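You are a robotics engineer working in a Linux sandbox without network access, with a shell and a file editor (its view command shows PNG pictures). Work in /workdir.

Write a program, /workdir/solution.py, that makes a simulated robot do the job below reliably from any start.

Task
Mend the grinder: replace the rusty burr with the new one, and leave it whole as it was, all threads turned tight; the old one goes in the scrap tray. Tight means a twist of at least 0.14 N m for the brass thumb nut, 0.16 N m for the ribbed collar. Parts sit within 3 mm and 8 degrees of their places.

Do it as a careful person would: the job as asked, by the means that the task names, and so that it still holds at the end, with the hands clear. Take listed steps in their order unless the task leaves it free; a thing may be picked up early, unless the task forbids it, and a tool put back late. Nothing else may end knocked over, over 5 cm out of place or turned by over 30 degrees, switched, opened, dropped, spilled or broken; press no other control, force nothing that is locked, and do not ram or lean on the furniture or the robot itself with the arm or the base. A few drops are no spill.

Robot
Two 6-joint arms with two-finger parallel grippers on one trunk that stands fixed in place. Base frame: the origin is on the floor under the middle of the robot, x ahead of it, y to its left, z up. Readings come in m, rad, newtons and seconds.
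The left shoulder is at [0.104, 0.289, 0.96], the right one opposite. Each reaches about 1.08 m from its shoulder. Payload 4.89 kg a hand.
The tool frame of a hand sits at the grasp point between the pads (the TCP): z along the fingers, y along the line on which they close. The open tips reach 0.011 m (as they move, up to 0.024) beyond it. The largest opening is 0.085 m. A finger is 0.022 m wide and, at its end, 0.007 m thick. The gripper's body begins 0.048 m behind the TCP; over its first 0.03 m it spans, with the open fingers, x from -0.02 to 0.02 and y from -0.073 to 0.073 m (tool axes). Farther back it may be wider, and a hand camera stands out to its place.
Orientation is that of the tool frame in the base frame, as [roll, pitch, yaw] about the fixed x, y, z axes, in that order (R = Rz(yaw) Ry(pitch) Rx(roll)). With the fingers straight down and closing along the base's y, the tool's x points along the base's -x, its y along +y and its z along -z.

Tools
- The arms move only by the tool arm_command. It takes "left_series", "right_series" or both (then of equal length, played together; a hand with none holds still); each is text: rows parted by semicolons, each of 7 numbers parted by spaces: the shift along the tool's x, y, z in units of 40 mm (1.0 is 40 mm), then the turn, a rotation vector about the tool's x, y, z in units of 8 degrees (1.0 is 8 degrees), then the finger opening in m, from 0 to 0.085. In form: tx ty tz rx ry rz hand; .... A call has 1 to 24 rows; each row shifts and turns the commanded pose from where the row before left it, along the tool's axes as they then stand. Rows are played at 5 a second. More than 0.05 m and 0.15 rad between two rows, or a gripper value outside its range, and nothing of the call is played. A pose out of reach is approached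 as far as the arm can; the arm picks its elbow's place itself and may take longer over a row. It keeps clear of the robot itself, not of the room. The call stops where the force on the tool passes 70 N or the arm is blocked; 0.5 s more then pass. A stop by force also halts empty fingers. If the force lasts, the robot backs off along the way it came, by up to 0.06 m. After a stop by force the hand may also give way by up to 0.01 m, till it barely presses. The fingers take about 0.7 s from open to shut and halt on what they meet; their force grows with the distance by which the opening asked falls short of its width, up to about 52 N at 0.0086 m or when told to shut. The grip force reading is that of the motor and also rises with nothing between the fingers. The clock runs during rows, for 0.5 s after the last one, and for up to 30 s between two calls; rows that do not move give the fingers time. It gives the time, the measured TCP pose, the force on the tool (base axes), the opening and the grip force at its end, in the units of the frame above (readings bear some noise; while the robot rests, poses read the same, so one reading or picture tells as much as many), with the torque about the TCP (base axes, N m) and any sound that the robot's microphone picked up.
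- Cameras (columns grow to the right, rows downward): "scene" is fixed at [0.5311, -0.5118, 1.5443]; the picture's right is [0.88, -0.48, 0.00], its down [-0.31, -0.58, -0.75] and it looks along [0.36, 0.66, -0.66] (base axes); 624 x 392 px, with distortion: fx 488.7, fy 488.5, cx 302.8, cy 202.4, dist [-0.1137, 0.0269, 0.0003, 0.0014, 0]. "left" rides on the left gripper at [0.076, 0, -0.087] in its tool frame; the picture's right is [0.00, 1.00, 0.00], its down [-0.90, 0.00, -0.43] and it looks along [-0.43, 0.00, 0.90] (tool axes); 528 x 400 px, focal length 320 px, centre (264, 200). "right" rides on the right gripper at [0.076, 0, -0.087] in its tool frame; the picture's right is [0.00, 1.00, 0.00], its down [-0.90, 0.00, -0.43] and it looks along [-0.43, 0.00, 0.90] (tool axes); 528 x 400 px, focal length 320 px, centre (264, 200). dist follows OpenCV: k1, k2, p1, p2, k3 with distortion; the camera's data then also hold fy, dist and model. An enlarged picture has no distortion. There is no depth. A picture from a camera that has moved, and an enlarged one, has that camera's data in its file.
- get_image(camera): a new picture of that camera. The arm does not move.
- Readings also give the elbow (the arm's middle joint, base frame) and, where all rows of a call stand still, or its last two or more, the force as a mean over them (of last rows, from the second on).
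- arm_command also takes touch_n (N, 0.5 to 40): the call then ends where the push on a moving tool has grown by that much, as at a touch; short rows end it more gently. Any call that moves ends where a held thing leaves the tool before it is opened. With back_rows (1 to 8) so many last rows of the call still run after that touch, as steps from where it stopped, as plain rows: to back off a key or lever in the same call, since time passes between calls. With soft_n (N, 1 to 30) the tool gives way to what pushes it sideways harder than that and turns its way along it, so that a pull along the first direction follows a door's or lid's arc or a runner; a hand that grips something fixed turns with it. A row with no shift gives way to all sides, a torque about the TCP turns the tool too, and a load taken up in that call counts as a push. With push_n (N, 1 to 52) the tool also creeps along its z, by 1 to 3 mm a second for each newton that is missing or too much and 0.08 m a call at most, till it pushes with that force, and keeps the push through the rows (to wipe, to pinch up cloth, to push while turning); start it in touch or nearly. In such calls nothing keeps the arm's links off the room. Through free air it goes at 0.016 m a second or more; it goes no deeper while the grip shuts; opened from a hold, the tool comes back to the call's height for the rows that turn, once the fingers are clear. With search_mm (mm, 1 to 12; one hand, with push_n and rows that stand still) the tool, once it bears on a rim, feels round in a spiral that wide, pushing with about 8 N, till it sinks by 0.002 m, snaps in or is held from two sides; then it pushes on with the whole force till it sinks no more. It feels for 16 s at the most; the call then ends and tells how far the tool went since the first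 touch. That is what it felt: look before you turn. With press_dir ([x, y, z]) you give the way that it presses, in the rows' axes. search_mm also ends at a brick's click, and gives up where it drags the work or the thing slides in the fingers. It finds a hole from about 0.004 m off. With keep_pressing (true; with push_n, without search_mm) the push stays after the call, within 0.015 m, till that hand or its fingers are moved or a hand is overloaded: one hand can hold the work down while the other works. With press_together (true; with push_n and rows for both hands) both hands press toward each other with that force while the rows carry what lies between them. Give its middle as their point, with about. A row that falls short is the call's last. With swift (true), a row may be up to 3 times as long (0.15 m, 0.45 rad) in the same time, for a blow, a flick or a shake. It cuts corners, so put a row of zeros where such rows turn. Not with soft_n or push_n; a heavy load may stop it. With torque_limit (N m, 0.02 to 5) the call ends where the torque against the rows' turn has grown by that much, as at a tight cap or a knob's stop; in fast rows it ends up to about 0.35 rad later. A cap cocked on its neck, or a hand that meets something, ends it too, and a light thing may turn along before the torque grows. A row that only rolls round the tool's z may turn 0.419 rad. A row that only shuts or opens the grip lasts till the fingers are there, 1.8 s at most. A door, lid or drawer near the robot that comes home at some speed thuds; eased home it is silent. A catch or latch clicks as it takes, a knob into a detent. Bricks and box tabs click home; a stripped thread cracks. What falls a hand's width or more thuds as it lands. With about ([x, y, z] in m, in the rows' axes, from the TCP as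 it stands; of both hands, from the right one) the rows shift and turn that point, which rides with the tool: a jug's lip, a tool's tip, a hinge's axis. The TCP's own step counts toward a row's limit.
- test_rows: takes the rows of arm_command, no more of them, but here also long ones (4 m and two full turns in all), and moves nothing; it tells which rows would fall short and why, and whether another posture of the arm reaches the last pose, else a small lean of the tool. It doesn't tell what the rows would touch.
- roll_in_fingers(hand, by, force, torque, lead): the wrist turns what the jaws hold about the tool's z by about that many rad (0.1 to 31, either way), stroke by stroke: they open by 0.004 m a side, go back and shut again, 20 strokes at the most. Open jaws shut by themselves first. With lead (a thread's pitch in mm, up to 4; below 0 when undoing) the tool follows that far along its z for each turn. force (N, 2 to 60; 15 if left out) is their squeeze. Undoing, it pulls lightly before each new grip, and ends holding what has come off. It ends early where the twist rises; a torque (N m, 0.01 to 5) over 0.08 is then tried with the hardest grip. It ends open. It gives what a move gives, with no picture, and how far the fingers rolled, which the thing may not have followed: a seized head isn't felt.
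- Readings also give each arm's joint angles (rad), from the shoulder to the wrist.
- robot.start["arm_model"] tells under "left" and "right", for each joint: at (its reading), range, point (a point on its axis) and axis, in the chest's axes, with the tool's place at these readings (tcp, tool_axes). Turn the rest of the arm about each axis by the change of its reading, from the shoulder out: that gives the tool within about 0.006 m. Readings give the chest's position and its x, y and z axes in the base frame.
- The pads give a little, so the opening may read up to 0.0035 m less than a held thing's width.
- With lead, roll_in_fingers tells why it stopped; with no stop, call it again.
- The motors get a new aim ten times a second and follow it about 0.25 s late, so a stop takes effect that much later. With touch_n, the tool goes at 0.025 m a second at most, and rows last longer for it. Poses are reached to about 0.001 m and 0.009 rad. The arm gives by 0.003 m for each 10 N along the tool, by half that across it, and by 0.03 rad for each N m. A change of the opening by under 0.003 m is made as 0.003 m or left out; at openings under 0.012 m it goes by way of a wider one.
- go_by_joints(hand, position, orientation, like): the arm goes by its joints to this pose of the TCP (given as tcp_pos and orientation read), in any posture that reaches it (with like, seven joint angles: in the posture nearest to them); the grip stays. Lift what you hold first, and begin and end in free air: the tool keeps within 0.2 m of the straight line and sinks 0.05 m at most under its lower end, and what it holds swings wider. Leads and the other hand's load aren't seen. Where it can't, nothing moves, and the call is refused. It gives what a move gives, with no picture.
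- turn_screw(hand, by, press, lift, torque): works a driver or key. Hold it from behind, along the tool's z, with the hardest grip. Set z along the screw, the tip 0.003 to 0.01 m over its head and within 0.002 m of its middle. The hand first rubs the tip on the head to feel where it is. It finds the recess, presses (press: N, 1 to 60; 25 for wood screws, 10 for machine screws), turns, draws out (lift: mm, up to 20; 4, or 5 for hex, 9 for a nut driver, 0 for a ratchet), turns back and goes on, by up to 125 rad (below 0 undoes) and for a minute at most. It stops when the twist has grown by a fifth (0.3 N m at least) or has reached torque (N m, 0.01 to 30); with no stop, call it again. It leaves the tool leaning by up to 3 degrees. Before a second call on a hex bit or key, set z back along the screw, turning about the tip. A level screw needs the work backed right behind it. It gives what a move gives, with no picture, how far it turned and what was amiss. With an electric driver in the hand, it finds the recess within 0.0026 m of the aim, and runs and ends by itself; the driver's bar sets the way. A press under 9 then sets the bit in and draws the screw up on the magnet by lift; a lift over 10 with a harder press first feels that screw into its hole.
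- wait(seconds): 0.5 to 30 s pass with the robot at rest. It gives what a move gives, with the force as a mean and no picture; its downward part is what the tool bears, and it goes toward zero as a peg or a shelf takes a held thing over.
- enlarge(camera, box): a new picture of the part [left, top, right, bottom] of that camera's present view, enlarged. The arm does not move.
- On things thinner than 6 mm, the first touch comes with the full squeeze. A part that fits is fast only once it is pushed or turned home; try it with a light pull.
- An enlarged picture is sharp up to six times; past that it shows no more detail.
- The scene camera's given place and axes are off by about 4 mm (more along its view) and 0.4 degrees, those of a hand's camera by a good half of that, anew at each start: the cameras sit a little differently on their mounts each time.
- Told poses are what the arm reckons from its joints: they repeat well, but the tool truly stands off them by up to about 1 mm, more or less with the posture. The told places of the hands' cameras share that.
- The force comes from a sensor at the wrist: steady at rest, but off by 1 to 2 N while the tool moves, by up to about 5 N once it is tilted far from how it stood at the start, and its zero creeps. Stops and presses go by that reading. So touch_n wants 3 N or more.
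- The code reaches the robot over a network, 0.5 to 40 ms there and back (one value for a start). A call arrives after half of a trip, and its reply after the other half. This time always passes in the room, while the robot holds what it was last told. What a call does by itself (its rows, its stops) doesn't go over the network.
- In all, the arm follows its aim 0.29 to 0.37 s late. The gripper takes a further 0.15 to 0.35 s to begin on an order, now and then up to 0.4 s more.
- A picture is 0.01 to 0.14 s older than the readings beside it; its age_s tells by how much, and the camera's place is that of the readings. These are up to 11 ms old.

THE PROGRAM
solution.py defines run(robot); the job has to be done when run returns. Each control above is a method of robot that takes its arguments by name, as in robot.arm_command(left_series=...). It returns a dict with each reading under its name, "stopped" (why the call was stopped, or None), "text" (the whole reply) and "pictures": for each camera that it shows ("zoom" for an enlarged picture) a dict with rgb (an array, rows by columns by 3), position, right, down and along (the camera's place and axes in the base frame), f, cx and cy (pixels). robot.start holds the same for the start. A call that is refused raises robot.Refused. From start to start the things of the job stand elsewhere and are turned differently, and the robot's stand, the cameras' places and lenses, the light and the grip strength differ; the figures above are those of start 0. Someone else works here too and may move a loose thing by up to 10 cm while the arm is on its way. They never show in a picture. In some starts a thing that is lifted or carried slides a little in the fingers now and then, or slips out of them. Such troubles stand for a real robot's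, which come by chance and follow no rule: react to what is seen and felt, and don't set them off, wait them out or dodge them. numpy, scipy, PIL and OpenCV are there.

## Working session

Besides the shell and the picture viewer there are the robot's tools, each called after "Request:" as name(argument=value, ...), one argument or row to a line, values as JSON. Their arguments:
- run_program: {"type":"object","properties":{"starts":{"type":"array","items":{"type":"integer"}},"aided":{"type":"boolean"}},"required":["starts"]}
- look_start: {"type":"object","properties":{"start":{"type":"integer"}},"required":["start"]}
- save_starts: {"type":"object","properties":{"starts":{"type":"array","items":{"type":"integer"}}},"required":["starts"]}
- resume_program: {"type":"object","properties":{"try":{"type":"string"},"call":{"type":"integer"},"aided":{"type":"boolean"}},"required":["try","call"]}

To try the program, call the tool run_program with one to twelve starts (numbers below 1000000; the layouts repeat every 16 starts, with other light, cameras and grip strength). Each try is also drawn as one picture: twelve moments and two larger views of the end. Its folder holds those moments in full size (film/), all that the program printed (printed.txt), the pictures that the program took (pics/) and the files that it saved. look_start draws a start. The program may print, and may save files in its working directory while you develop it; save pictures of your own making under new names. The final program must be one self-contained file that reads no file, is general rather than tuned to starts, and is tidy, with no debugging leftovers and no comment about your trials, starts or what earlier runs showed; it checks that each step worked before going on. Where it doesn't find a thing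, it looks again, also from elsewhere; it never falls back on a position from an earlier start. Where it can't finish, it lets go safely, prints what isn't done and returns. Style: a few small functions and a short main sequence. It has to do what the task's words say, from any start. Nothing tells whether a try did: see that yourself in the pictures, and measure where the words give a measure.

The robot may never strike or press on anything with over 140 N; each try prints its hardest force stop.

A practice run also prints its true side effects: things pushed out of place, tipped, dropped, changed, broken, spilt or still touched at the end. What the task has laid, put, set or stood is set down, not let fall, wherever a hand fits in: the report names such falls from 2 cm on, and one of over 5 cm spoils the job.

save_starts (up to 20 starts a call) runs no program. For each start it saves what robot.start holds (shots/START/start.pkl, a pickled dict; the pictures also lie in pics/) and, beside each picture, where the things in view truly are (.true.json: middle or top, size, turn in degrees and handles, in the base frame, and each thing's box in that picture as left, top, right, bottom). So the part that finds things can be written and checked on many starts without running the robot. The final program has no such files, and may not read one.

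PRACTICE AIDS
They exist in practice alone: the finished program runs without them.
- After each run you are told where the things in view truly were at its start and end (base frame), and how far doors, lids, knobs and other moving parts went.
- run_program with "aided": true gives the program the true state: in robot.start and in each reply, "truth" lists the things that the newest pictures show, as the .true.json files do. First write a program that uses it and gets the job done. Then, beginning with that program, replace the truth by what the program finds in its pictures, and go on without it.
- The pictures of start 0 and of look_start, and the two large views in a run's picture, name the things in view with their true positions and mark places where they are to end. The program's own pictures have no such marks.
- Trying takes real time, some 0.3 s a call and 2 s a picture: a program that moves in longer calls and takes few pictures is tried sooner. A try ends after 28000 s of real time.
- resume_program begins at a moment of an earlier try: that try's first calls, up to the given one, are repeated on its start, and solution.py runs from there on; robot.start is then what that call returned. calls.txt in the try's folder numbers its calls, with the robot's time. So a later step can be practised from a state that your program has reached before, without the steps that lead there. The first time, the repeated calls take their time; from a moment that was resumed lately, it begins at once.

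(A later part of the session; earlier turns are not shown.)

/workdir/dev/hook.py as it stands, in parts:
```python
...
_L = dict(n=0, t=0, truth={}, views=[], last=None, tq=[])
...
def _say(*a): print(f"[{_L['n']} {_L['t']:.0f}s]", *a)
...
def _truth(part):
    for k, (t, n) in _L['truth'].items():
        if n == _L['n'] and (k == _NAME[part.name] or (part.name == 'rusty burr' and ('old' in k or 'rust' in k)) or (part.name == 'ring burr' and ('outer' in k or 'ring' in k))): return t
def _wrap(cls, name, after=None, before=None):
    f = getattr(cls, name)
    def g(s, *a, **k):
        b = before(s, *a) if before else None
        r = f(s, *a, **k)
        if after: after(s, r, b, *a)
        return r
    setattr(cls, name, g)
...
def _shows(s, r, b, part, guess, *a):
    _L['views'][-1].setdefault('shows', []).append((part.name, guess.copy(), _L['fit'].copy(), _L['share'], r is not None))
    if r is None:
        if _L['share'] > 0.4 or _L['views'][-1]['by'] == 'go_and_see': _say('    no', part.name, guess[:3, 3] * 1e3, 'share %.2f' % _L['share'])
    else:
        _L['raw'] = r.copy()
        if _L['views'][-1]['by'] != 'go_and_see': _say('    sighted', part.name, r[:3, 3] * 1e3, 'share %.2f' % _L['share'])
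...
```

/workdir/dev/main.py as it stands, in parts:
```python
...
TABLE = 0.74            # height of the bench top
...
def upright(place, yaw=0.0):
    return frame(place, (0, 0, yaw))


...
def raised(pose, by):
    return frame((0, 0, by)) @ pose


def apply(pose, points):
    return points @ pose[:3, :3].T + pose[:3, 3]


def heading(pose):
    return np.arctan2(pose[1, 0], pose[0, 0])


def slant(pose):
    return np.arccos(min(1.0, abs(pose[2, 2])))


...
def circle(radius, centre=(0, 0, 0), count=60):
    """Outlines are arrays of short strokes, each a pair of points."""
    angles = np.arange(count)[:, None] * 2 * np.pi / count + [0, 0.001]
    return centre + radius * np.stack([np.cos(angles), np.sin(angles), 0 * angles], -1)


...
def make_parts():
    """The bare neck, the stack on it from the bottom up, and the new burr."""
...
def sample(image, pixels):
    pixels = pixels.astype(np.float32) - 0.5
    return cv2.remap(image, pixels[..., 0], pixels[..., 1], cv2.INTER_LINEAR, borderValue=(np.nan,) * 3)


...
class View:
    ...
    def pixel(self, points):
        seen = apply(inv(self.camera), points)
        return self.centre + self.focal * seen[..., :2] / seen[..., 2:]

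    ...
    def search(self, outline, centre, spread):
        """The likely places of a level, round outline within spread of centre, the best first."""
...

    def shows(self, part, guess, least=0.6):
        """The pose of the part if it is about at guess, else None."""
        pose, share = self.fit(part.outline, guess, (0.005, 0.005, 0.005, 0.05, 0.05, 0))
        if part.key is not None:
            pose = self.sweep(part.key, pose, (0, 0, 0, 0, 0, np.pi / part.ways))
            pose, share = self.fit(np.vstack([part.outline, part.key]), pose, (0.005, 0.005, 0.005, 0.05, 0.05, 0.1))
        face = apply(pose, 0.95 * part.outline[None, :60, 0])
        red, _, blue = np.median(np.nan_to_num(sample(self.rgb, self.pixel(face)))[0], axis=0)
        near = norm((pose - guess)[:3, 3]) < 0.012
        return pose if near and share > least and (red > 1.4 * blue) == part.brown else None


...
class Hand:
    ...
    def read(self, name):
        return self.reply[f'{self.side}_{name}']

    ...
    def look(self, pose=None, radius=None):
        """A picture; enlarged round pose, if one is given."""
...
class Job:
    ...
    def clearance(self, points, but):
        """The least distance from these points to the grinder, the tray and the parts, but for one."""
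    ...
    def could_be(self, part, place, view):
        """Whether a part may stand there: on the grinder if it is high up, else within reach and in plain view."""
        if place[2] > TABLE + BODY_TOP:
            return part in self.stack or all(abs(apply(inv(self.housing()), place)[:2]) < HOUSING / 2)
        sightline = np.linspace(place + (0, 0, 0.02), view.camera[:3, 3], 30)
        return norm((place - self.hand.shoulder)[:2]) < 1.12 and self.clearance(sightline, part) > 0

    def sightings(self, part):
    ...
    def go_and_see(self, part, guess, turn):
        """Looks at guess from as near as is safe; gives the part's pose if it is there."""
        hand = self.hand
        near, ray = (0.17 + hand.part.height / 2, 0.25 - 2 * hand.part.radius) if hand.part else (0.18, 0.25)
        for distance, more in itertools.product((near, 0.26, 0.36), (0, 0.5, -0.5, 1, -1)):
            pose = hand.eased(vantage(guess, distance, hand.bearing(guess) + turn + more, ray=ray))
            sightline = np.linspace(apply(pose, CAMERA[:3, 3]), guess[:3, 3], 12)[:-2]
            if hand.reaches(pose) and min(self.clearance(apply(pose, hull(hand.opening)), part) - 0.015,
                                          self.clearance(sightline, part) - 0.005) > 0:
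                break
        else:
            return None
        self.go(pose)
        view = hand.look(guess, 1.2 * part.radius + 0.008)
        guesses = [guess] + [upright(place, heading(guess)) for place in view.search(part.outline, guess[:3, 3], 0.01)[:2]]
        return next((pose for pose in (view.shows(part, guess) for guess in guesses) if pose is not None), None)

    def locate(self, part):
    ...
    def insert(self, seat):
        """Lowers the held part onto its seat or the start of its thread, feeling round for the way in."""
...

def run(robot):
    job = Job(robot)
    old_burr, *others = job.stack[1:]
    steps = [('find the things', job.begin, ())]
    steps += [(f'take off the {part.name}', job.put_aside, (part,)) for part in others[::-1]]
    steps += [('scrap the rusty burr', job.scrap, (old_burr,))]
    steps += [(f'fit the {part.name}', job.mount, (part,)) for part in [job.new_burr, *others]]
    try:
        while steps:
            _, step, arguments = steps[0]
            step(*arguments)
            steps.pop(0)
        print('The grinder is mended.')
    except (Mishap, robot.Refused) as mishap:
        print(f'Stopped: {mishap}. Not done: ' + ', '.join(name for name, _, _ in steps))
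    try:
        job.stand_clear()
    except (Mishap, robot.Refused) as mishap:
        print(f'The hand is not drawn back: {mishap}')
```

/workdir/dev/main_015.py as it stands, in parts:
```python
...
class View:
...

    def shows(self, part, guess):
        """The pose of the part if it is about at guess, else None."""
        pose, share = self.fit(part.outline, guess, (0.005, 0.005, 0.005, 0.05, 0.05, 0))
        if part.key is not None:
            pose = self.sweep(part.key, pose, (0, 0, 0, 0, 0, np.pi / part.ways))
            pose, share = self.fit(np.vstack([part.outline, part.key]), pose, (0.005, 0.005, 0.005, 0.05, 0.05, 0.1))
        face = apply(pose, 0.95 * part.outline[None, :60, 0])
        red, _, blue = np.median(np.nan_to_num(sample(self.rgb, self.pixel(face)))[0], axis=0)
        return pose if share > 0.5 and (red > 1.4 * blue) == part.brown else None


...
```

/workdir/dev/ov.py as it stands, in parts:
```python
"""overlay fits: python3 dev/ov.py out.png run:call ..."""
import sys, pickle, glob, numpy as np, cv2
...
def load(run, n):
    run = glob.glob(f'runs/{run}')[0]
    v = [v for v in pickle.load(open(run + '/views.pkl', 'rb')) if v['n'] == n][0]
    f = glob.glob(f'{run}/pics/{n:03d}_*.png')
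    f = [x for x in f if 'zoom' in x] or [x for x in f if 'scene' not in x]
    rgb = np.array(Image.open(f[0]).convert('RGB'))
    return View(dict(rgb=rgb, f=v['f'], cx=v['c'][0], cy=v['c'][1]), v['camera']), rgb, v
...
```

View /workdir/dev/o.png

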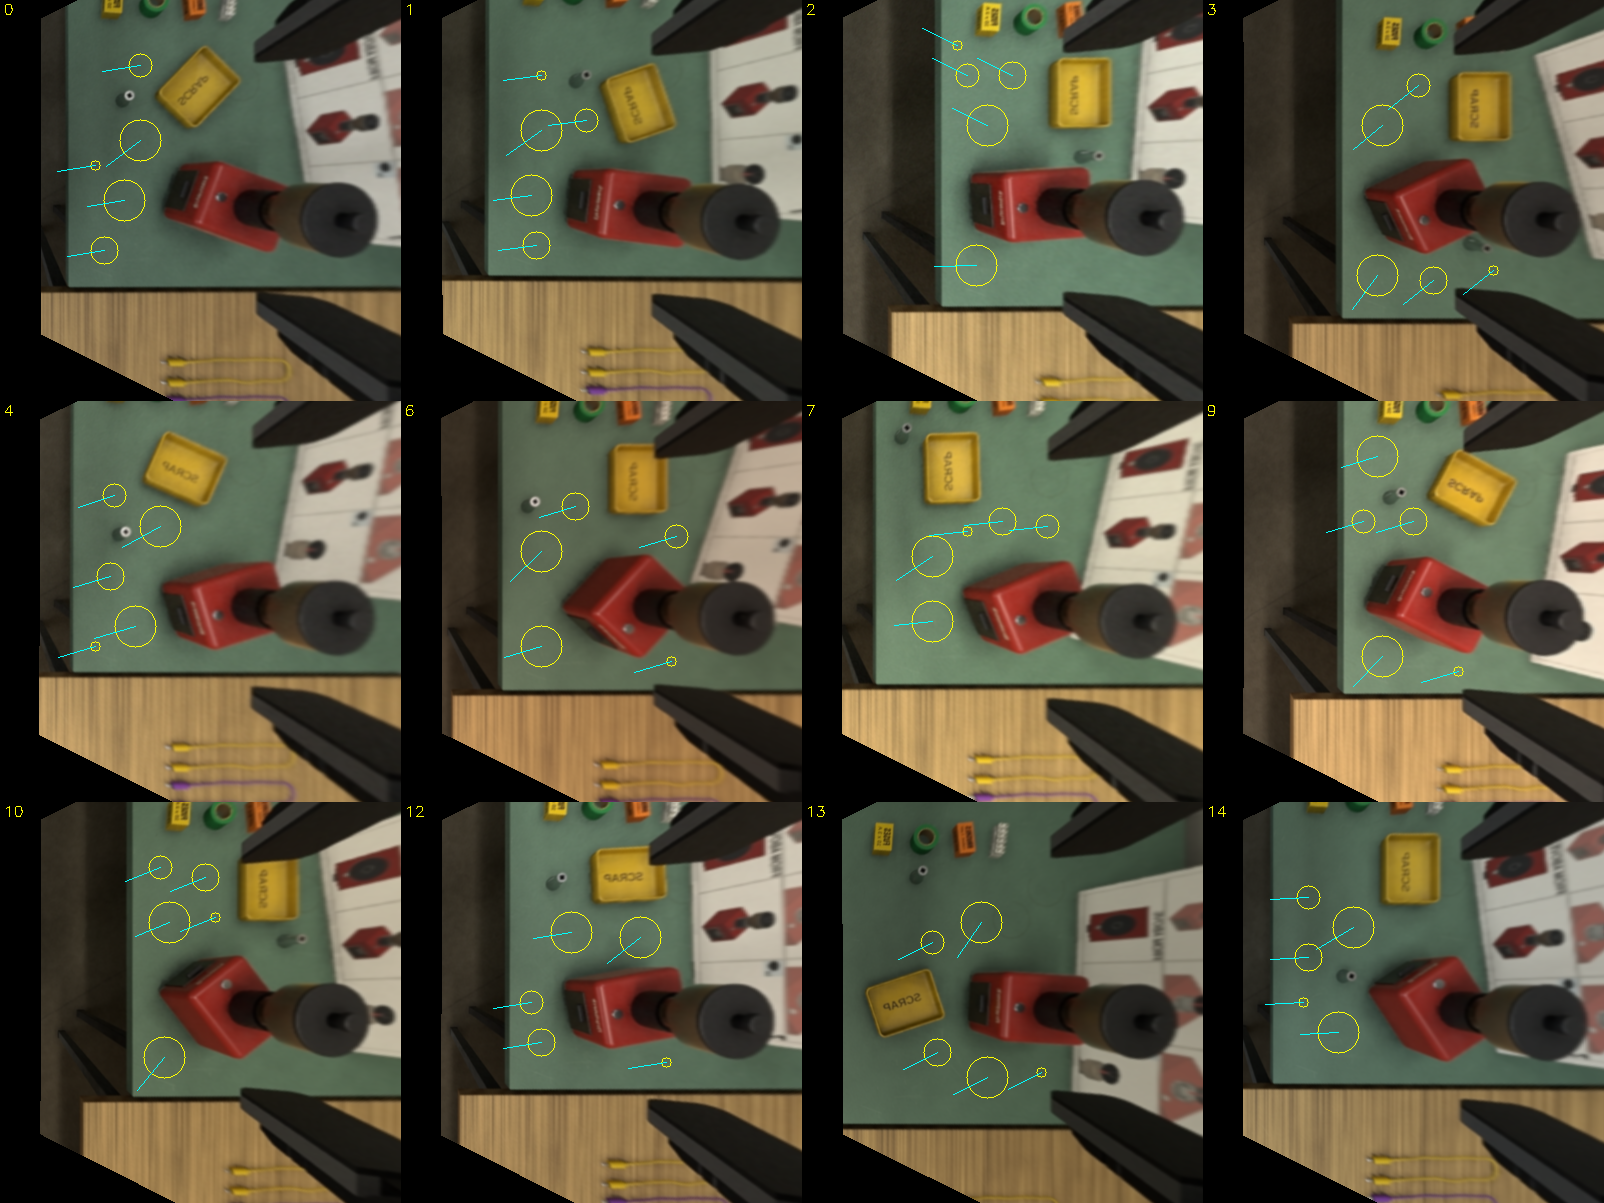

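```bash
cd /workdir; ls runs/018_start5/pics runs/018_start9/pics runs/018_start11/pics | tr '\n' ' '; cat runs/018_start5/calls.txt | tr '\n' ';'
```

```text
runs/018_start11/pics: 000_left.json 000_left.png 000_right.json 000_right.png 000_scene.json 000_scene.png 004_left.json 004_left.png 006_left.json 006_left.png 007_zoom.json 007_zoom.png 008_zoom.json 008_zoom.png 009_zoom.json 009_zoom.png 012_zoom.json 012_zoom.png 014_left.json 014_left.png 016_left.json 016_left.png 017_zoom.json 017_zoom.png 018_zoom.json 018_zoom.png 019_zoom.json 019_zoom.png 023_zoom.json 023_zoom.png  runs/018_start5/pics: 000_left.json 000_left.png 000_right.json 000_right.png 000_scene.json 000_scene.png 004_left.json 004_left.png 006_left.json 006_left.png 007_zoom.json 007_zoom.png 008_zoom.json 008_zoom.png 009_zoom.json 009_zoom.png 011_zoom.json 011_zoom.png 014_left.json 014_left.png 016_left.json 016_left.png 017_zoom.json 017_zoom.png 018_zoom.json 018_zoom.png 019_zoom.json 019_zoom.png 022_left.json 022_left.png 023_zoom.json 023_zoom.png 024_zoom.json 024_zoom.png 025_zoom.json 025_zoom.png 028_zoom.json 028_zoom.png  runs/018_start9/pics: 000_left.json 000_left.png 000_right.json 000_right.png 000_scene.json 000_scene.png 004_left.json 004_left.png 006_left.json 006_left.png 007_zoom.json 007_zoom.png 008_zoom.json 008_zoom.png 009_zoom.json 009_zoom.png 012_left.json 012_left.png 013_zoom.json 013_zoom.png 014_zoom.json 014_zoom.png 015_zoom.json 015_zoom.png 017_left.json 017_left.png 018_zoom.json 018_zoom.png 019_zoom.json 019_zoom.png 020_zoom.json 020_zoom.png 023_left.json 023_left.png 024_zoom.json 024_zoom.png 025_zoom.json 025_zoom.png 026_zoom.json 026_zoom.png 028_zoom.json 028_zoom.png 031_left.json 031_left.png 033_left.json 033_left.png 034_zoom.json 034_zoom.png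 035_zoom.json 035_zoom.png 036_zoom.json 036_zoom.png 040_zoom.json 040_zoom.png 1 2.9 s arm_command;2 5.3 s arm_command;3 5.3 s get_image;4 7.3 s arm_command;5 7.3 s get_image;6 7.5 s enlarge;7 7.6 s enlarge;8 7.6 s enlarge;9 10.3 s arm_command;10 10.3 s enlarge;11 12.8 s arm_command;12 12.8 s get_image;13 14.2 s arm_command;14 14.2 s get_image;15 15.0 s enlarge;16 15.1 s enlarge;17 15.1 s enlarge;18 17.8 s arm_command;19 17.8 s get_image;20 18.4 s enlarge;21 18.4 s enlarge;22 18.5 s enlarge;23 20.5 s arm_command;24 22.2 s arm_command;25 22.2 s enlarge;
```

```bash
cd /workdir; python3 - <<'EOF'
s = open('dev/ov.py').read()
a = s.index("    v = [v for v"); b = s.index("    rgb = np.array")
s = s[:a] + """    vs = pickle.load(open(run + '/views.pkl', 'rb')); k = [v['n'] for v in vs].index(n); v = vs[k]
    f = [x for x in sorted(glob.glob(f'{run}/pics/*.png'), key=lambda x: int(x.split('/')[-1].split('_')[0])) if '/000_' not in x and 'scene' not in x]
    f = f[len(f) - len(vs):][k:]
""" + s[b:]
open('dev/ov.py', 'w').write(s)
EOF
python3 dev/ov.py dev/o.png 018_start5:10 018_start11:10 018_start9:25 018_start9:6
```

```text
(no output)
```

View /workdir/dev/o.png

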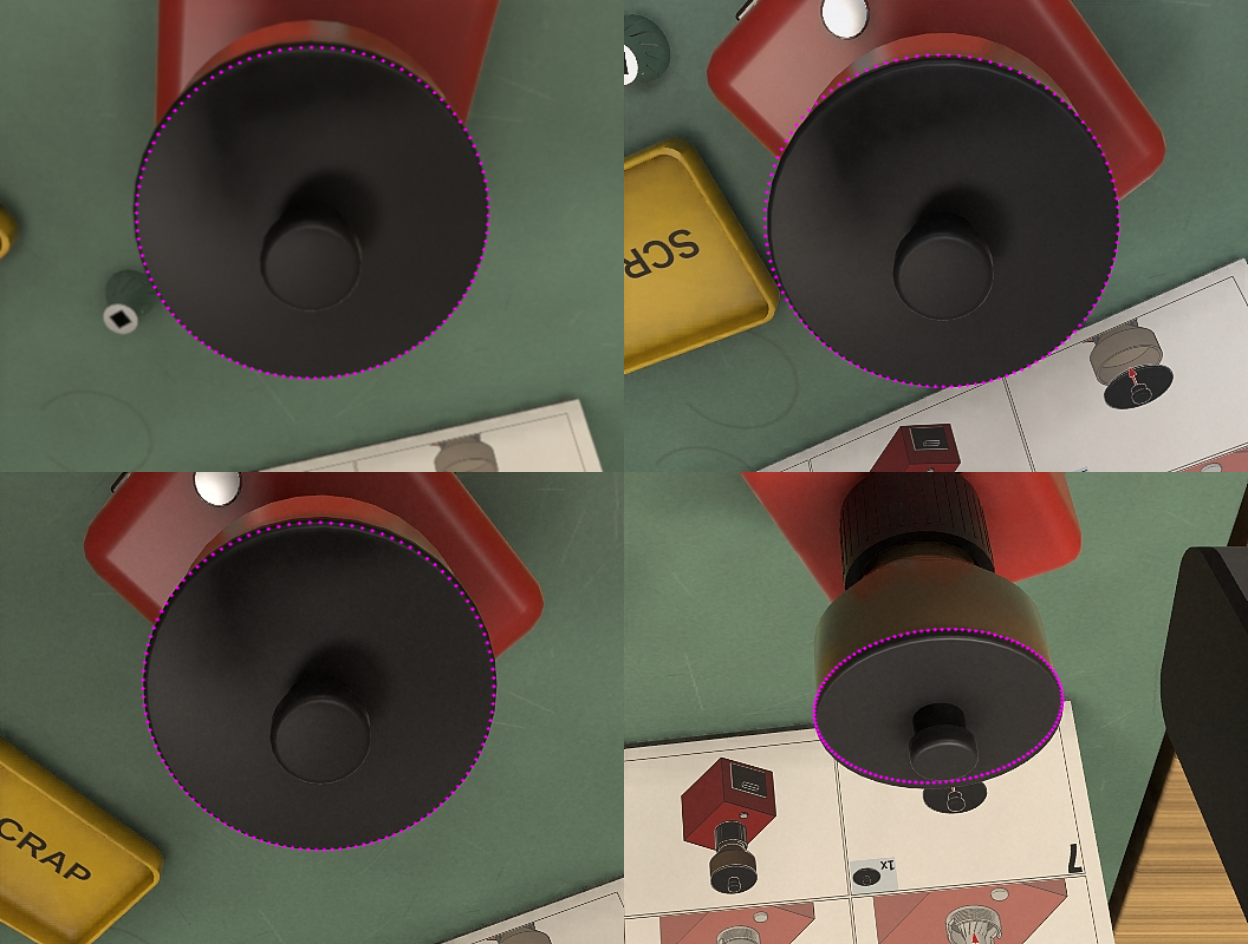

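```bash
cd /workdir; cat > dev/t7.py <<'EOF'
import sys, glob, pickle, numpy as np
sys.path.insert(0, 'dev')
from main import *
from ov import load
np.set_printoptions(precision=1, suppress=True, linewidth=200)
cases = []
for run in sorted(glob.glob('runs/018_*') + glob.glob('runs/015_*')):
    for v in pickle.load(open(run + '/views.pkl', 'rb')):
        for name, guess, fit, share, ok in v.get('shows', [])[:1]:
            t = [t for t in v['truth'] or [] if t['name'] == 'hopper lid']
            if name == 'lid' and t and norm(guess[:2, 3] - t[0]['centre'][:2]) < 0.012 and abs(guess[2, 3] - t[0]['foot_top_z'][1] + 0.0195) < 0.01:
                cases.append((run, v['n'], load(run[5:], v['n'])[0], guess, np.array([*t[0]['centre'][:2], t[0]['foot_top_z'][1] - 0.0195]), v['by'] == 'go_and_see'))
print(len(cases))
def sil(view, pose, R, t):
    o = circle(R, count=120)
    cam = apply(inv(pose), view.camera[:3, 3])
    near = o[:, 0, :2] @ cam[:2] > R * R
    o[:, :, 2] = np.where(near, -t / 2, t / 2)[:, None]
    return o
lid = make_parts()[6]
for R, t in ((0.0429, 0), (0.0429, 0.001), (0.0428, 0.002), (0.0428, 0.0025), (0.0428, 0.003), (0.0426, 0.003)):
  for close in (True, False):
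    E = []
    for run, n, view, guess, true, c in cases:
        if c != close: continue
        guesses = [guess] + [upright(p, heading(guess)) for p in view.search(lid.outline, guess[:3, 3], 0.01)[:2]]
        fits = [view.fit(sil(view, g, R, t), g, (0.005, 0.005, 0.005, 0.05, 0.05, 0)) for g in guesses]
        pose, share = max(fits, key=lambda f: f[1])
        E.append([*(pose[:3, 3] - true) * 1e3, np.degrees(slant(pose)), share * 100, fits[0][1] * 100])
    E = np.array(E); print(R, t, 'close' if close else 'far', len(E), 'mean', E.mean(0), 'sd', E.std(0), 'min share', E[:, 4].min().round(), 'maxerr', abs(E[:, :3]).max(0))
EOF
python3 dev/t7.py
```

```text
42
0.0429 0 close 22 mean [ 0.3  0.2  0.3  1.  96.7 67. ] sd [ 0.7  0.5  0.8  0.3  4.6 30.8] min share 86.0 maxerr [2.  1.2 2. ]
0.0429 0 far 20 mean [ 2.5  0.8 -0.7  0.5 89.3 75.7] sd [ 2.1  1.5  1.   0.4  7.3 14. ] min share 63.0 maxerr [5.  3.8 2.4]
0.0429 0.001 close 22 mean [ 0.4  0.1 -0.2  0.8 96.6 69.8] sd [ 0.7  0.5  0.8  0.5  4.4 28.5] min share 86.0 maxerr [2.  1.2 2.3]
0.0429 0.001 far 20 mean [ 2.4  0.8 -1.2  0.7 90.5 76.5] sd [ 3.1  1.8  1.2  0.4  8.5 14.4] min share 63.0 maxerr [7.3 4.4 3.6]
0.0428 0.002 close 22 mean [ 0.3  0.2 -0.2  0.6 96.6 68.9] sd [ 0.7  0.5  0.8  0.6  4.4 28.2] min share 87.0 maxerr [1.9 1.1 2. ]
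0.0428 0.002 far 20 mean [ 1.2  0.5 -0.7  0.7 91.3 82.2] sd [ 3.2  2.   1.3  0.3 11.9 13.8] min share 56.0 maxerr [8.3 4.8 3.1]
0.0428 0.0025 close 22 mean [ 0.4  0.1 -0.4  0.6 96.5 68.5] sd [ 0.7  0.5  0.8  0.7  4.7 30. ] min share 86.0 maxerr [2.  1.1 2.3]
0.0428 0.0025 far 20 mean [ 0.6  0.3 -0.7  0.5 94.5 82.1] sd [ 1.1  1.7  1.1  0.3  9.4 14.7] min share 63.0 maxerr [2.7 4.4 2.8]
0.0428 0.003 close 22 mean [ 0.4  0.1 -0.7  0.7 96.5 68.6] sd [ 0.7  0.5  0.8  0.7  4.8 28.9] min share 86.0 maxerr [2.  1.  2.5]
0.0428 0.003 far 20 mean [ 1.1  0.3 -1.1  0.4 94.8 87.2] sd [ 1.1  1.7  1.1  0.4  9.2 17.4] min share 63.0 maxerr [3.  4.5 3.2]
0.0426 0.003 close 22 mean [ 0.1  0.2  0.2  0.7 96.5 69.1] sd [ 0.7  0.4  0.7  0.7  4.5 29.7] min share 85.0 maxerr [1.7 1.1 1.7]
0.0426 0.003 far 20 mean [-0.3  0.1  0.1  0.4 94.8 83.5] sd [ 1.   1.5  1.1  0.4  9.  14.9] min share 63.0 maxerr [2.4 3.5 2.1]
```

```bash
cd /workdir; python3 - <<'EOF'
exec(open('dev/t7.py').read().split("for R, t in")[0])
for run, n, view, guess, true, c in cases:
    guesses = [guess] + [upright(p + (0, 0, 0), heading(guess)) for dz in (0, 0.002, -0.002) for p in view.search(lid.outline, guess[:3, 3] + (0, 0, dz), 0.01)[:1]]
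    fits = [view.fit(lid.outline, g, (0.005, 0.005, 0.005, 0.05, 0.05, 0)) for g in guesses]
    pose, share = max(fits, key=lambda f: f[1])
    if share < 0.93 or abs(pose[:3, 3] - true).max() > 0.0015: print(run, n, c, (pose[:3, 3] - true) * 1e3, [round(float(f[1]), 2) for f in fits])
EOF
```

```text
42
runs/015_start1 10 False [ 3.7  3.7 -0.1] [0.91, 0.91, 0.92, 0.91]
runs/015_start1 46 True [0.1 0.3 1.5] [0.99, 0.85, 0.99, 0.88]
runs/015_start3 10 False [ 3.6  1.8 -1.2] [0.87, 0.87, 0.86, 0.86]
runs/015_start4 10 False [-0.1  1.  -1.1] [0.71, 0.83, 0.85, 0.84]
runs/018_start1 6 False [ 3.9  3.8 -0.3] [0.91, 0.92, 0.92, 0.91]
runs/018_start10 6 False [ 2.7  0.2 -2.4] [0.55, 0.93, 0.93, 0.93]
runs/018_start11 6 False [ 3.1  1.  -2. ] [0.61, 0.88, 0.88, 0.88]
runs/018_start13 6 False [ 3.4  1.6 -1.8] [0.69, 0.88, 0.88, 0.88]
runs/018_start14 6 False [4.8 0.5 0.2] [0.9, 0.9, 0.91, 0.91]
runs/018_start14 7 False [4.8 0.5 0.2] [0.56, 0.92, 0.93, 0.91]
runs/018_start15 6 False [ 3.5  2.1 -0.5] [0.59, 0.88, 0.88, 0.88]
runs/018_start15 11 False [-0.4  0.   0.9] [0.63, 0.63, 0.63, 0.63]
runs/018_start2 6 False [ 4.1 -0.1 -1.1] [0.91, 0.91, 0.91, 0.9]
runs/018_start3 6 False [ 3.6  1.8 -1.2] [0.87, 0.88, 0.87, 0.87]
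runs/018_start5 6 False [-2.9 -0.5  0.1] [0.88, 0.89, 0.92, 0.89]
runs/018_start7 6 False [ 3.6 -0.3 -2.3] [0.55, 0.92, 0.9, 0.91]
runs/018_start8 6 False [ 4.2  3.1 -0.8] [0.87, 0.89, 0.88, 0.88]
runs/018_start9 6 False [ 3.3 -1.1 -1. ] [0.58, 0.89, 0.89, 0.9]
runs/018_start9 21 False [ 0.3 -2.3  0.1] [0.85, 0.85, 0.85, 0.84]
runs/018_start9 25 True [-0.4 -0.3  1.6] [0.83, 1.0, 1.0, 0.89]
```

```bash
cd /workdir; python3 - <<'EOF'
s = open('dev/main.py').read()
def rep(a, b, n=1):
    global s
    assert s.count(a) == n, (a, s.count(a))
    s = s.replace(a, b)
rep('''    def shows(self, part, guess, least=0.6):
        """The pose of the part if it is about at guess, else None."""
        pose, share = self.fit(part.outline, guess, (0.005, 0.005, 0.005, 0.05, 0.05, 0))
''', '''    def shows(self, part, guess):
        """The pose of the part if it is about at guess, else None."""
        starts = [guess] + [upright(place, heading(guess)) for rise in (0, -0.002, 0.002)
                            for place in self.search(part.outline, raised(guess, rise)[:3, 3], 0.01)[:1]]
        fits = [self.fit(part.outline, start, (0.005, 0.005, 0.005, 0.05, 0.05, 0)) for start in starts]
        pose, share = next(fit for fit in fits if fit[1] > max(share for _, share in fits) - 0.03)
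''')
rep("near = norm((pose - guess)[:3, 3]) < 0.012", "near = norm((pose - guess)[:3, 3]) < 0.015")
rep("share > least and", "share > 0.65 and")
rep('''        view = hand.look(guess, 1.2 * part.radius + 0.008)
        guesses = [guess] + [upright(place, heading(guess)) for place in view.search(part.outline, guess[:3, 3], 0.01)[:2]]
        return next((pose for pose in (view.shows(part, guess) for guess in guesses) if pose is not None), None)
''', '''        return hand.look(guess, 1.2 * part.radius + 0.008).shows(part, guess)
''')
rep('''        """Whether a part may stand there: on the grinder if it is high up, else within reach and in plain view."""''',
    '''        """Whether a part may stand there: on the grinder if it is high up, else on the bench and in plain view."""''')
rep('''        return norm((place - self.hand.shoulder)[:2]) < 1.12 and self.clearance(sightline, part) > 0
''', '''        red, green, blue = sample(view.rgb, view.pixel(circle(part.radius + 0.015, (*place[:2], TABLE))))[:, 0].T
        return np.mean((green > 1.08 * red) | (green > 2.2 * blue)) > 0.3 and self.clearance(sightline, part) > 0
''')
open('dev/main.py', 'w').write(s)
EOF
python3 - <<'EOF'
import sys, glob, pickle, numpy as np
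sys.path.insert(0, '/workdir/dev')
import os; os.chdir('/workdir')
from main import *
from ov import load
np.set_printoptions(precision=1, suppress=True, linewidth=200)
parts = {p.name: p for p in make_parts()}
for run in sorted(glob.glob('runs/018_*') + glob.glob('runs/015_*')):
    for v in pickle.load(open(run + '/views.pkl', 'rb')):
        if not v.get('shows'): continue
        name, guess = v['shows'][0][:2]; fit, share, ok = v['shows'][-1][2:]
        view = load(run[5:], v['n'])[0]
        p = view.shows(parts[name], guess)
        if (p is not None) != ok or (ok and abs(p - fit)[:3, 3].max() > 0.0005): print(run, v['n'], v['by'], name, ok, round(share, 2), fit[:3, 3] * 1e3, None if p is None else (p - fit)[:3, 3] * 1e3)
EOF
```

```text
runs/015_start1 15 seek new burr True 0.58 [1191.   154.1  772.1] None
runs/015_start1 19 go_and_see lid True 0.88 [854.5 271.5 935.5] [-1.2 -0.4  1.3]
runs/015_start1 34 go_and_see lid True 0.8 [717.  294.6 749.6] [-0.9  0.4  0.2]
runs/015_start3 29 seek new burr True 0.62 [655.  110.7 769.5] None
runs/015_start3 212 seek new burr True 0.59 [663.1  67.1 774.4] None
runs/015_start3 221 seek new burr True 0.56 [663.3  66.1 774.3] None
runs/015_start3 228 seek new burr True 0.6 [663.2  66.4 773.8] None
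runs/015_start3 237 seek new burr True 0.65 [663.6  66.4 774.6] None
runs/015_start3 246 seek new burr True 0.63 [657.8  69.  774. ] None
runs/015_start3 253 seek new burr True 0.63 [656.8  68.3 774.1] None
runs/015_start3 262 seek new burr True 0.59 [657.8  68.6 774. ] None
runs/015_start3 299 seek new burr True 0.61 [632.3  13.  768.4] None
runs/015_start3 306 seek new burr True 0.63 [655.8  69.5 773.5] None
runs/015_start3 315 seek new burr True 0.62 [654.6  68.5 774.2] None
runs/015_start3 324 seek new burr True 0.6 [655.5  69.5 774.1] None
runs/015_start3 331 seek new burr True 0.63 [655.5  68.7 773.7] None
runs/015_start3 340 seek new burr True 0.57 [656.7  69.3 773. ] None
runs/015_start3 349 seek new burr True 0.58 [655.9  70.3 772.8] None
runs/015_start4 10 seek lid True 0.71 [878.2  75.8 936. ] [ 2.9  0.2 -1.8]
runs/015_start4 34 go_and_see lid True 0.92 [749.1 115.3 748.3] [-0.6  0.8  0.6]
runs/015_start4 674 go_and_see lid True 0.9 [749.  115.2 748.1] [-0.6  0.8  0.6]
runs/018_start10 6 sightings lid False 0.55 [709.3  75.6 932.6] [3.3 0.6 0.4]
runs/018_start10 11 sightings lid True 0.84 [710.   75.7 935.1] [-0.7  0.7  1.6]
runs/018_start10 15 go_and_see lid True 0.88 [710.2  75.9 936. ] [-0.7  0.6  0.1]
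runs/018_start11 6 sightings lid True 0.61 [757.3 138.5 934.4] [ 4.8  1.6 -0.9]
runs/018_start11 10 go_and_see lid True 0.74 [757.9 139.1 937. ] [ 0.6  0.2 -1. ]
runs/018_start13 6 sightings lid True 0.69 [854.   77.  935.8] [ 5.4  0.6 -2.1]
runs/018_start14 7 sightings lid False 0.56 [895.3 257.8 934.3] [2.7 0.7 1.2]
runs/018_start15 6 sightings lid False 0.59 [853.  151.1 935.3] [ 4.5  1.1 -0.3]
runs/018_start15 11 sightings lid True 0.63 [853.6 150.  936.4] None
runs/018_start2 10 go_and_see lid True 0.97 [804.2   4.8 936.1] [-1.2 -0.7  0.5]
runs/018_start3 10 go_and_see lid True 0.86 [652.1  32.4 935. ] [-1.2  0.2  0.9]
runs/018_start3 16 sightings new burr False 0.26 [785.8 117.7 770.2] [ 1.3  2.7 -1.9]
runs/018_start5 6 sightings lid True 0.88 [819.5 124.7 933.4] [ 1.3  0.1 -0.9]
runs/018_start5 10 go_and_see lid True 0.88 [819.  125.2 933.7] [-1.4 -0.2  1.3]
runs/018_start5 16 sightings new burr False 0.09 [892.6 -11.6 770.3] [ 1.  -4.1 -2.6]
runs/018_start7 6 sightings lid False 0.55 [827.6 252.3 933.3] [ 4.   1.4 -0.1]
runs/018_start7 11 sightings lid True 0.86 [829.  253.6 934.5] [-1.1 -0.3  1.3]
runs/018_start7 15 go_and_see lid True 0.93 [829.  253.7 935.1] [-1.1 -0.2  0.4]
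runs/018_start7 20 sightings new burr True 0.65 [1106.5  203.6  768.9] None
runs/018_start9 6 sightings lid False 0.58 [849.8 178.1 934.2] [3.2 0.7 0.5]
runs/018_start9 25 go_and_see lid True 0.83 [850.4 179.  936.3] [-0.8  0.7  0.7]
```

```bash
cd /workdir; python3 - <<'EOF'
h = open('dev/hook.py').read()
h = h.replace("def run(robot):\n    t0", """def _over(s, r, b, number):
    f = _sys._getframe(2)
    if f.f_code.co_name == 'sightings' and number < 2:
        part = f.f_locals['part']; t = _truth(part)
        if part.pose is not None and f.f_locals['height'] == f.f_locals['heights'][0]: _say('    searching', part.name, t and (t['centre'], t['foot_top_z'], 'tilt', t['tilt'], 'yaw', t['yaw']))
_wrap(Job, 'overlook', _over)
def run(robot):
    t0""")
h = h.replace("    if r is None:\n        if _L['share']", "    if r is not None: _L['fit'] = r\n    if r is None:\n        if _L['share']")
open('dev/hook.py', 'w').write(h)
EOF
cat dev/main.py dev/hook.py > solution.py; python3 -c "import ast;ast.parse(open('solution.py').read())"
```

```text
(no output)
```

Request:
run_program(
  starts=[16,17,18,19,21,22,23,24,25,26,27,30],
  aided=true,
)

```text
start 16: the program ran to its end; ended at 1000 s after 327 calls; force stops 0; side effects: none; picture: runs/019_start16/film.png
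truly, at the start (base frame, m): coffee grinder middle [0.891, 0.194, 0.808], turned -70.0 degrees; new burr middle [0.739, -0.005, 0.755], turned -120.0 degrees; bean hopper middle [0.896, 0.196, 0.899], turned -70.0 degrees; hopper lid middle [0.896, 0.196, 0.941], turned -70.0 degrees; ribbed collar middle [0.896, 0.196, 0.857], turned -70.0 degrees; scrap top [0.878, -0.025, 0.744], turned -46.0 degrees; yellow carton middle [0.715, -0.195, 0.749], turned -86.0 degrees
truly, at the end (base frame, m): coffee grinder middle [0.891, 0.194, 0.808], turned -70.0 degrees; new burr middle [0.896, 0.196, 0.85], turned -70.0 degrees; ring burr middle [0.895, 0.196, 0.847], turned -70.0 degrees; bean hopper middle [0.896, 0.197, 0.899], turned -69.0 degrees; hopper lid middle [0.896, 0.196, 0.941], turned -50.0 degrees; brass thumb nut middle [0.896, 0.196, 0.872], turned 128.0 degrees; ribbed collar middle [0.896, 0.196, 0.858], turned -67.0 degrees; rusty burr middle [0.878, -0.026, 0.759], turned -90.0 degrees; scrap top [0.878, -0.025, 0.744], turned -46.0 degrees
truly, parts that move: spares box lid flap turns from 90 (shut) to 0 (open) degrees: 0 at the start, 0 to 0 on the way, 0 at the end; spares box left lid wing turns from 90 (shut) to 0 (open) degrees: 0 at the start, 0 to 0 on the way, 0 at the end; spares box lid turns from 90 (shut) to 0 (open) degrees: 0 at the start, 0 to 0 on the way, 0 at the end; spares box right lid wing turns from 90 (shut) to 0 (open) degrees: 0 at the start, 0 to 0 on the way, 0 at the end
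ilt 0 SEATED G -69.4
[266 821s] ===== mount collar
[269 825s] located collar [766.42 306.75 777.84] sl 0.2 share 0.77 vs expected [ 0.34  0.07 -0.22] err [0.42 0.75 0.84] yaw -69.0 true -69.0 tilt 0  G -69.4
[272 831s]   took collar tilt 0 op 0.0581 ff 48.5
[275 835s] located ring burr [895.59 196.77 860.08] sl 0.5 share 0.76 vs expected [-0.21  0.04  0.14] err [0.59 0.77 0.08] yaw -69.2 true -70.0 tilt 0 SEATED G -69.4
[278 838s]   hold collar in tool [ 0.25 -0.84 -4.64] changed [-1.04  0.26  2.74] turn 1.6 share 0.65 op 0.0581 ff 48.1
[280 842s]   lower gap -3.0 F [0.0, 0.6, 1.1] True
[281 913s]   roll 31 rolled 17.977 z 0.8746 F [-0.3, -0.4, -0.4] 
[282 937s]   roll 31 rolled 0.506 z 0.8759 F [0.4, 1.1, 0.0] the twist at the wrist rose to the torque asked for
[286 944s]   bears True [-0.01, -0.02, 0.27, 0.29] z 0.8762
[290 948s] located collar [895.81 196.77 876.75] sl 0.0 share 0.77 vs expected [ 0.22  0.01 -0.05] err [-0.19  0.77  0.75] yaw -69.4 true -67.0 tilt 0 SEATED G -69.4
[290 948s] ===== mount hopper
[293 951s] located hopper [766.89  85.64 810.64] sl 0.2 share 1.00 vs expected [-0.06 -0.17 -0.1 ] err [-0.11  0.64  0.64] yaw -69.7 true -69.0 tilt 0  G -69.4
[296 957s]   took hopper tilt 0 op 0.0044 ff 45.1
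[299 961s] located collar [896.07 196.84 877.04] sl 0.2 share 0.78 vs expected [0.26 0.07 0.29] err [0.07 0.84 1.04] yaw -69.4 true -67.0 tilt 0 SEATED G -69.4
[302 964s]   hold hopper in tool [ -0.25 -39.91  -1.12] changed [0. 0. 0.] turn 0.0 share 0.76 op 0.0044 ff 45.2
[304 968s]   lower gap -0.4 F [0.1, 0.2, 1.7] True
[308 972s] located hopper [896.14 197.14 934.59] sl 0.2 share 1.00 vs expected [0.06 0.16 0.1 ] err [0.14 1.14 0.59] yaw -69.2 true -69.0 tilt 0 SEATED G -69.4
[308 972s] ===== mount lid
[311 975s] located lid [745.96 206.17 748.67] sl 0.5 share 0.98 vs expected [ 0.08 -0.26 -0.18] err [  0.96   0.17 -19.33] yaw -90.0 true -70.0 tilt 0  G -69.4
[314 981s]   took lid tilt 0 op 0.0228 ff 49.2
[317 986s] located hopper [896.2  196.98 934.55] sl 0.1 share 0.85 vs expected [ 0.06 -0.15 -0.04] err [0.2  0.98 0.55] yaw -69.2 true -69.0 tilt 0 SEATED G -69.4
[320 989s]   hold lid in tool [-0.02 -0.72 26.73] changed [-0.08  0.68  0.34] turn 0.8 share 0.65 op 0.0228 ff 49.1
[322 993s]   lower gap 0.3 F [0.1, -0.2, 0.9] True
[326 996s] located lid [896.57 196.63 935.35] sl 1.0 share 1.00 vs expected [ 0.04 -0.32 -0.38] err [  0.57   0.63 -19.65] yaw -69.7 true -50.0 tilt 0 SEATED G -69.4
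The grinder is mended.
[327 1000s] end; cpu 19

start 17: the program ran to its end; ended at 940 s after 272 calls; force stops 0; side effects: none; picture: runs/019_start17/film.png
truly, at the start (base frame, m): coffee grinder middle [0.848, 0.271, 0.808], turned -83.0 degrees; new burr middle [0.803, 0.032, 0.755], turned 155.0 degrees; bean hopper middle [0.853, 0.271, 0.899], turned -83.0 degrees; hopper lid middle [0.853, 0.271, 0.941], turned -83.0 degrees; ribbed collar middle [0.853, 0.271, 0.857], turned -83.0 degrees; scrap top [0.913, 0.081, 0.744], turned -109.0 degrees
truly, at the end (base frame, m): coffee grinder middle [0.848, 0.271, 0.808], turned -83.0 degrees; new burr middle [0.854, 0.271, 0.85], turned -174.0 degrees; ring burr middle [0.853, 0.272, 0.847], turned -83.0 degrees; bean hopper middle [0.854, 0.271, 0.899], turned -85.0 degrees; hopper lid middle [0.854, 0.271, 0.941], turned -76.0 degrees; brass thumb nut middle [0.853, 0.271, 0.872], turned -108.0 degrees; ribbed collar middle [0.853, 0.271, 0.858], turned -81.0 degrees; rusty burr middle [0.912, 0.082, 0.759], turned -109.0 degrees; scrap top [0.913, 0.081, 0.744], turned -109.0 degrees
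truly, parts that move: spares box lid flap turns from 90 (shut) to 0 (open) degrees: 0 at the start, 0 to 0 on the way, 0 at the end; spares box lid turns from 90 (shut) to 0 (open) degrees: 0 at the start, 0 to 0 on the way, 0 at the end; spares box left lid wing turns from 90 (shut) to 0 (open) degrees: 0 at the start, 0 to 0 on the way, 0 at the end; spares box right lid wing turns from 90 (shut) to 0 (open) degrees: 0 at the start, 0 to 0 on the way, 0 at the end
3.0
[211 760s] ===== mount collar
[214 764s] located collar [713.24  40.39 778.54] sl 0.1 share 0.96 vs expected [-0.2   0.1   0.05] err [-0.76  0.39  1.54] yaw -82.7 true -84.0 tilt 0  G -83.0
[217 770s]   took collar tilt 0 op 0.0564 ff 42.8
[220 775s] located ring burr [853.06 271.32 860.57] sl 0.5 share 0.79 vs expected [-0.06 -0.12  0.13] err [ 0.06 -0.68  0.57] yaw -83.1 true -83.0 tilt 0 SEATED G -83.0
[223 778s]   hold collar in tool [-0.33  0.56 -3.84] changed [-0.43 -0.52  1.08] turn 0.2 share 0.83 op 0.0564 ff 43.3
[225 782s]   lower gap -0.9 F [-1.5, -0.5, 0.8] True
[226 852s]   roll 31 rolled 17.977 z 0.8752 F [-0.5, -0.6, -0.6] 
[227 875s]   roll 31 rolled 0.663 z 0.8755 F [-0.6, -0.3, -0.6] the twist at the wrist rose to the torque asked for
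[231 882s]   bears True [0.02, 0.01, 0.32, 0.33] z 0.8756
[235 887s] located collar [852.79 271.12 877.36] sl 0.0 share 0.78 vs expected [-0.26 -0.2   0.21] err [-0.21  0.12  1.36] yaw -83.0 true -81.0 tilt 0 SEATED G -83.0
[235 887s] ===== mount hopper
[238 890s] located hopper [722.92 171.39 811.31] sl 0.2 share 1.00 vs expected [-0.22 -0.06  0.01] err [-0.08  0.39  1.31] yaw -83.3 true -84.0 tilt 0  G -83.0
[241 896s]   took hopper tilt 0 op 0.0043 ff 40.1
[244 901s] located collar [853.02 271.2  877.46] sl 0.1 share 0.76 vs expected [0.23 0.08 0.1 ] err [0.02 0.2  1.46] yaw -83.0 true -81.0 tilt 0 SEATED G -83.0
[247 904s]   hold hopper in tool [  0.01 -39.74  -1.07] changed [0.69 0.15 0.74] turn 0.2 share 0.70 op 0.0043 ff 40.7
[249 908s]   lower gap -0.5 F [-0.4, -0.7, 0.4] True
[253 912s] located hopper [853.31 270.88 935.08] sl 0.1 share 1.00 vs expected [ 0.18 -0.73  0.62] err [-0.69 -0.12  1.08] yaw -83.0 true -85.0 tilt 0 SEATED G -83.0
[253 912s] ===== mount lid
[256 916s] located lid [713.59 302.08 749.17] sl 0.7 share 1.00 vs expected [ 0.16 -0.01 -0.23] err [  0.59   0.08 -18.83] yaw -90.0 true -83.0 tilt 0  G -83.0
[259 922s]   took lid tilt 0 op 0.0228 ff 43.6
[262 926s] located hopper [853.2  271.03 935.42] sl 0.1 share 0.79 vs expected [-0.1   0.15  0.34] err [-0.8   0.03  1.42] yaw -83.0 true -85.0 tilt 0 SEATED G -83.0
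[265 929s]   hold lid in tool [-0.56  0.12 27.03] changed [0. 0. 0.] turn 0.0 share 0.65 op 0.0228 ff 42.8
[267 933s]   lower gap 0.1 F [-1.0, -0.1, 0.3] True
[271 936s] located lid [853.72 270.49 935.92] sl 0.9 share 1.00 vs expected [ 0.09 -0.05 -0.14] err [ -0.28  -0.51 -19.08] yaw -83.2 true -76.0 tilt 0 SEATED G -83.0
The grinder is mended.
[272 940s] end; cpu 17

start 18: the program ran to its end; ended at 217 s after 94 calls; force stops 0; side effects: none; picture: runs/019_start18/film.png
truly, at the start (base frame, m): coffee grinder middle [0.798, 0.004, 0.808], turned -94.0 degrees; new burr middle [0.957, -0.079, 0.755], turned 21.0 degrees; bean hopper middle [0.803, 0.004, 0.899], turned -94.0 degrees; hopper lid middle [0.803, 0.004, 0.941], turned -94.0 degrees; ribbed collar middle [0.803, 0.004, 0.857], turned -94.0 degrees; scrap top [0.94, -0.2, 0.744], turned -90.0 degrees
truly, at the end (base frame, m): coffee grinder middle [0.798, 0.004, 0.808], turned -94.0 degrees; new burr middle [0.957, -0.079, 0.755], turned 21.0 degrees; ring burr middle [0.803, 0.004, 0.847], turned -94.0 degrees; bean hopper middle [0.753, 0.133, 0.775], turned -97.0 degrees; hopper lid middle [0.774, -0.146, 0.754], turned -94.0 degrees; brass thumb nut middle [0.803, 0.004, 0.872], turned -94.0 degrees; ribbed collar middle [0.803, 0.004, 0.862], turned 83.0 degrees; rusty burr middle [0.803, 0.004, 0.85], turned -94.0 degrees; scrap top [0.94, -0.2, 0.744], turned -90.0 degrees
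truly, parts that move: spares box lid flap turns from 90 (shut) to 0 (open) degrees: 0 at the start, 0 to 0 on the way, 0 at the end; spares box left lid wing turns from 90 (shut) to 0 (open) degrees: 0 at the start, 0 to 0 on the way, 0 at the end; spares box lid turns from 90 (shut) to 0 (open) degrees: 0 at the start, 0 to 0 on the way, 0 at the end
-0.9] it has come off its thread and is still held
[71 195s]   took collar tilt 0 op 0.0559 ff 41.6
[73 197s]   REACH , approached as far as the arm can: row 4 (row 4: joint 6 at its end (1 is at the shoulder); short by 0.001 m and 0.122 rad)
right joints allow a turn
a pose is out of reach
[73 197s] RECOVER holding collar [0.803, 0.0053, 0.966] ff 41.3
[75 201s]   REACH , approached as far as the arm can: row 1 (row 1: joint 6 at its end (1 is at the shoulder); short by 0.011 m and 0.122 rad)
right joints allow a turn
a pose is out of reach
[76 202s]   SOUND ['heard: thud']
[78 204s]   REACH , approached as far as the arm can: row 1 (row 1: joint 6 at its end (1 is at the shoulder); short by 0.001 m and 0.14 rad)
right joints allow a turn 
a pose is out of reach
[78 204s] RECOVER holding None [0.8015, 0.0076, 1.051] ff 0.0
[81 207s]   REACH , approached as far as the arm can: row 1 (row 1: joint 6 at its end (1 is at the shoulder); short by 0.001 m and 0.14 rad)
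right joints allow a turn 
a pose is out of reach
[81 207s] RECOVER holding None [0.8014, 0.0085, 1.0861] ff 0.0
[84 209s]   REACH , approached as far as the arm can: row 1 (row 1: joint 6 at its end (1 is at the shoulder); short by 0.001 m and 0.14 rad)
right joints allow a turn 
a pose is out of reach
[84 209s] RECOVER holding None [0.8005, 0.0092, 1.1212] ff 0.0
[87 212s]   REACH , approached as far as the arm can: row 1 (row 1: joint 6 at its end (1 is at the shoulder); short by 0.001 m and 0.14 rad)
right joints allow a turn 
a pose is out of reach
[87 212s] RECOVER holding None [0.7999, 0.0107, 1.1566] ff 0.0
[90 214s]   REACH , approached as far as the arm can: row 1 (row 1: joint 6 at its end (1 is at the shoulder); short by 0.001 m and 0.14 rad)
right joints allow a turn 
a pose is out of reach
[90 214s] RECOVER holding None [0.7994, 0.0119, 1.1911] ff 0.1
[93 216s]   REACH , approached as far as the arm can: row 1 (row 1: joint 6 at its end (1 is at the shoulder); short by 0.001 m and 0.14 rad)
right joints allow a turn 
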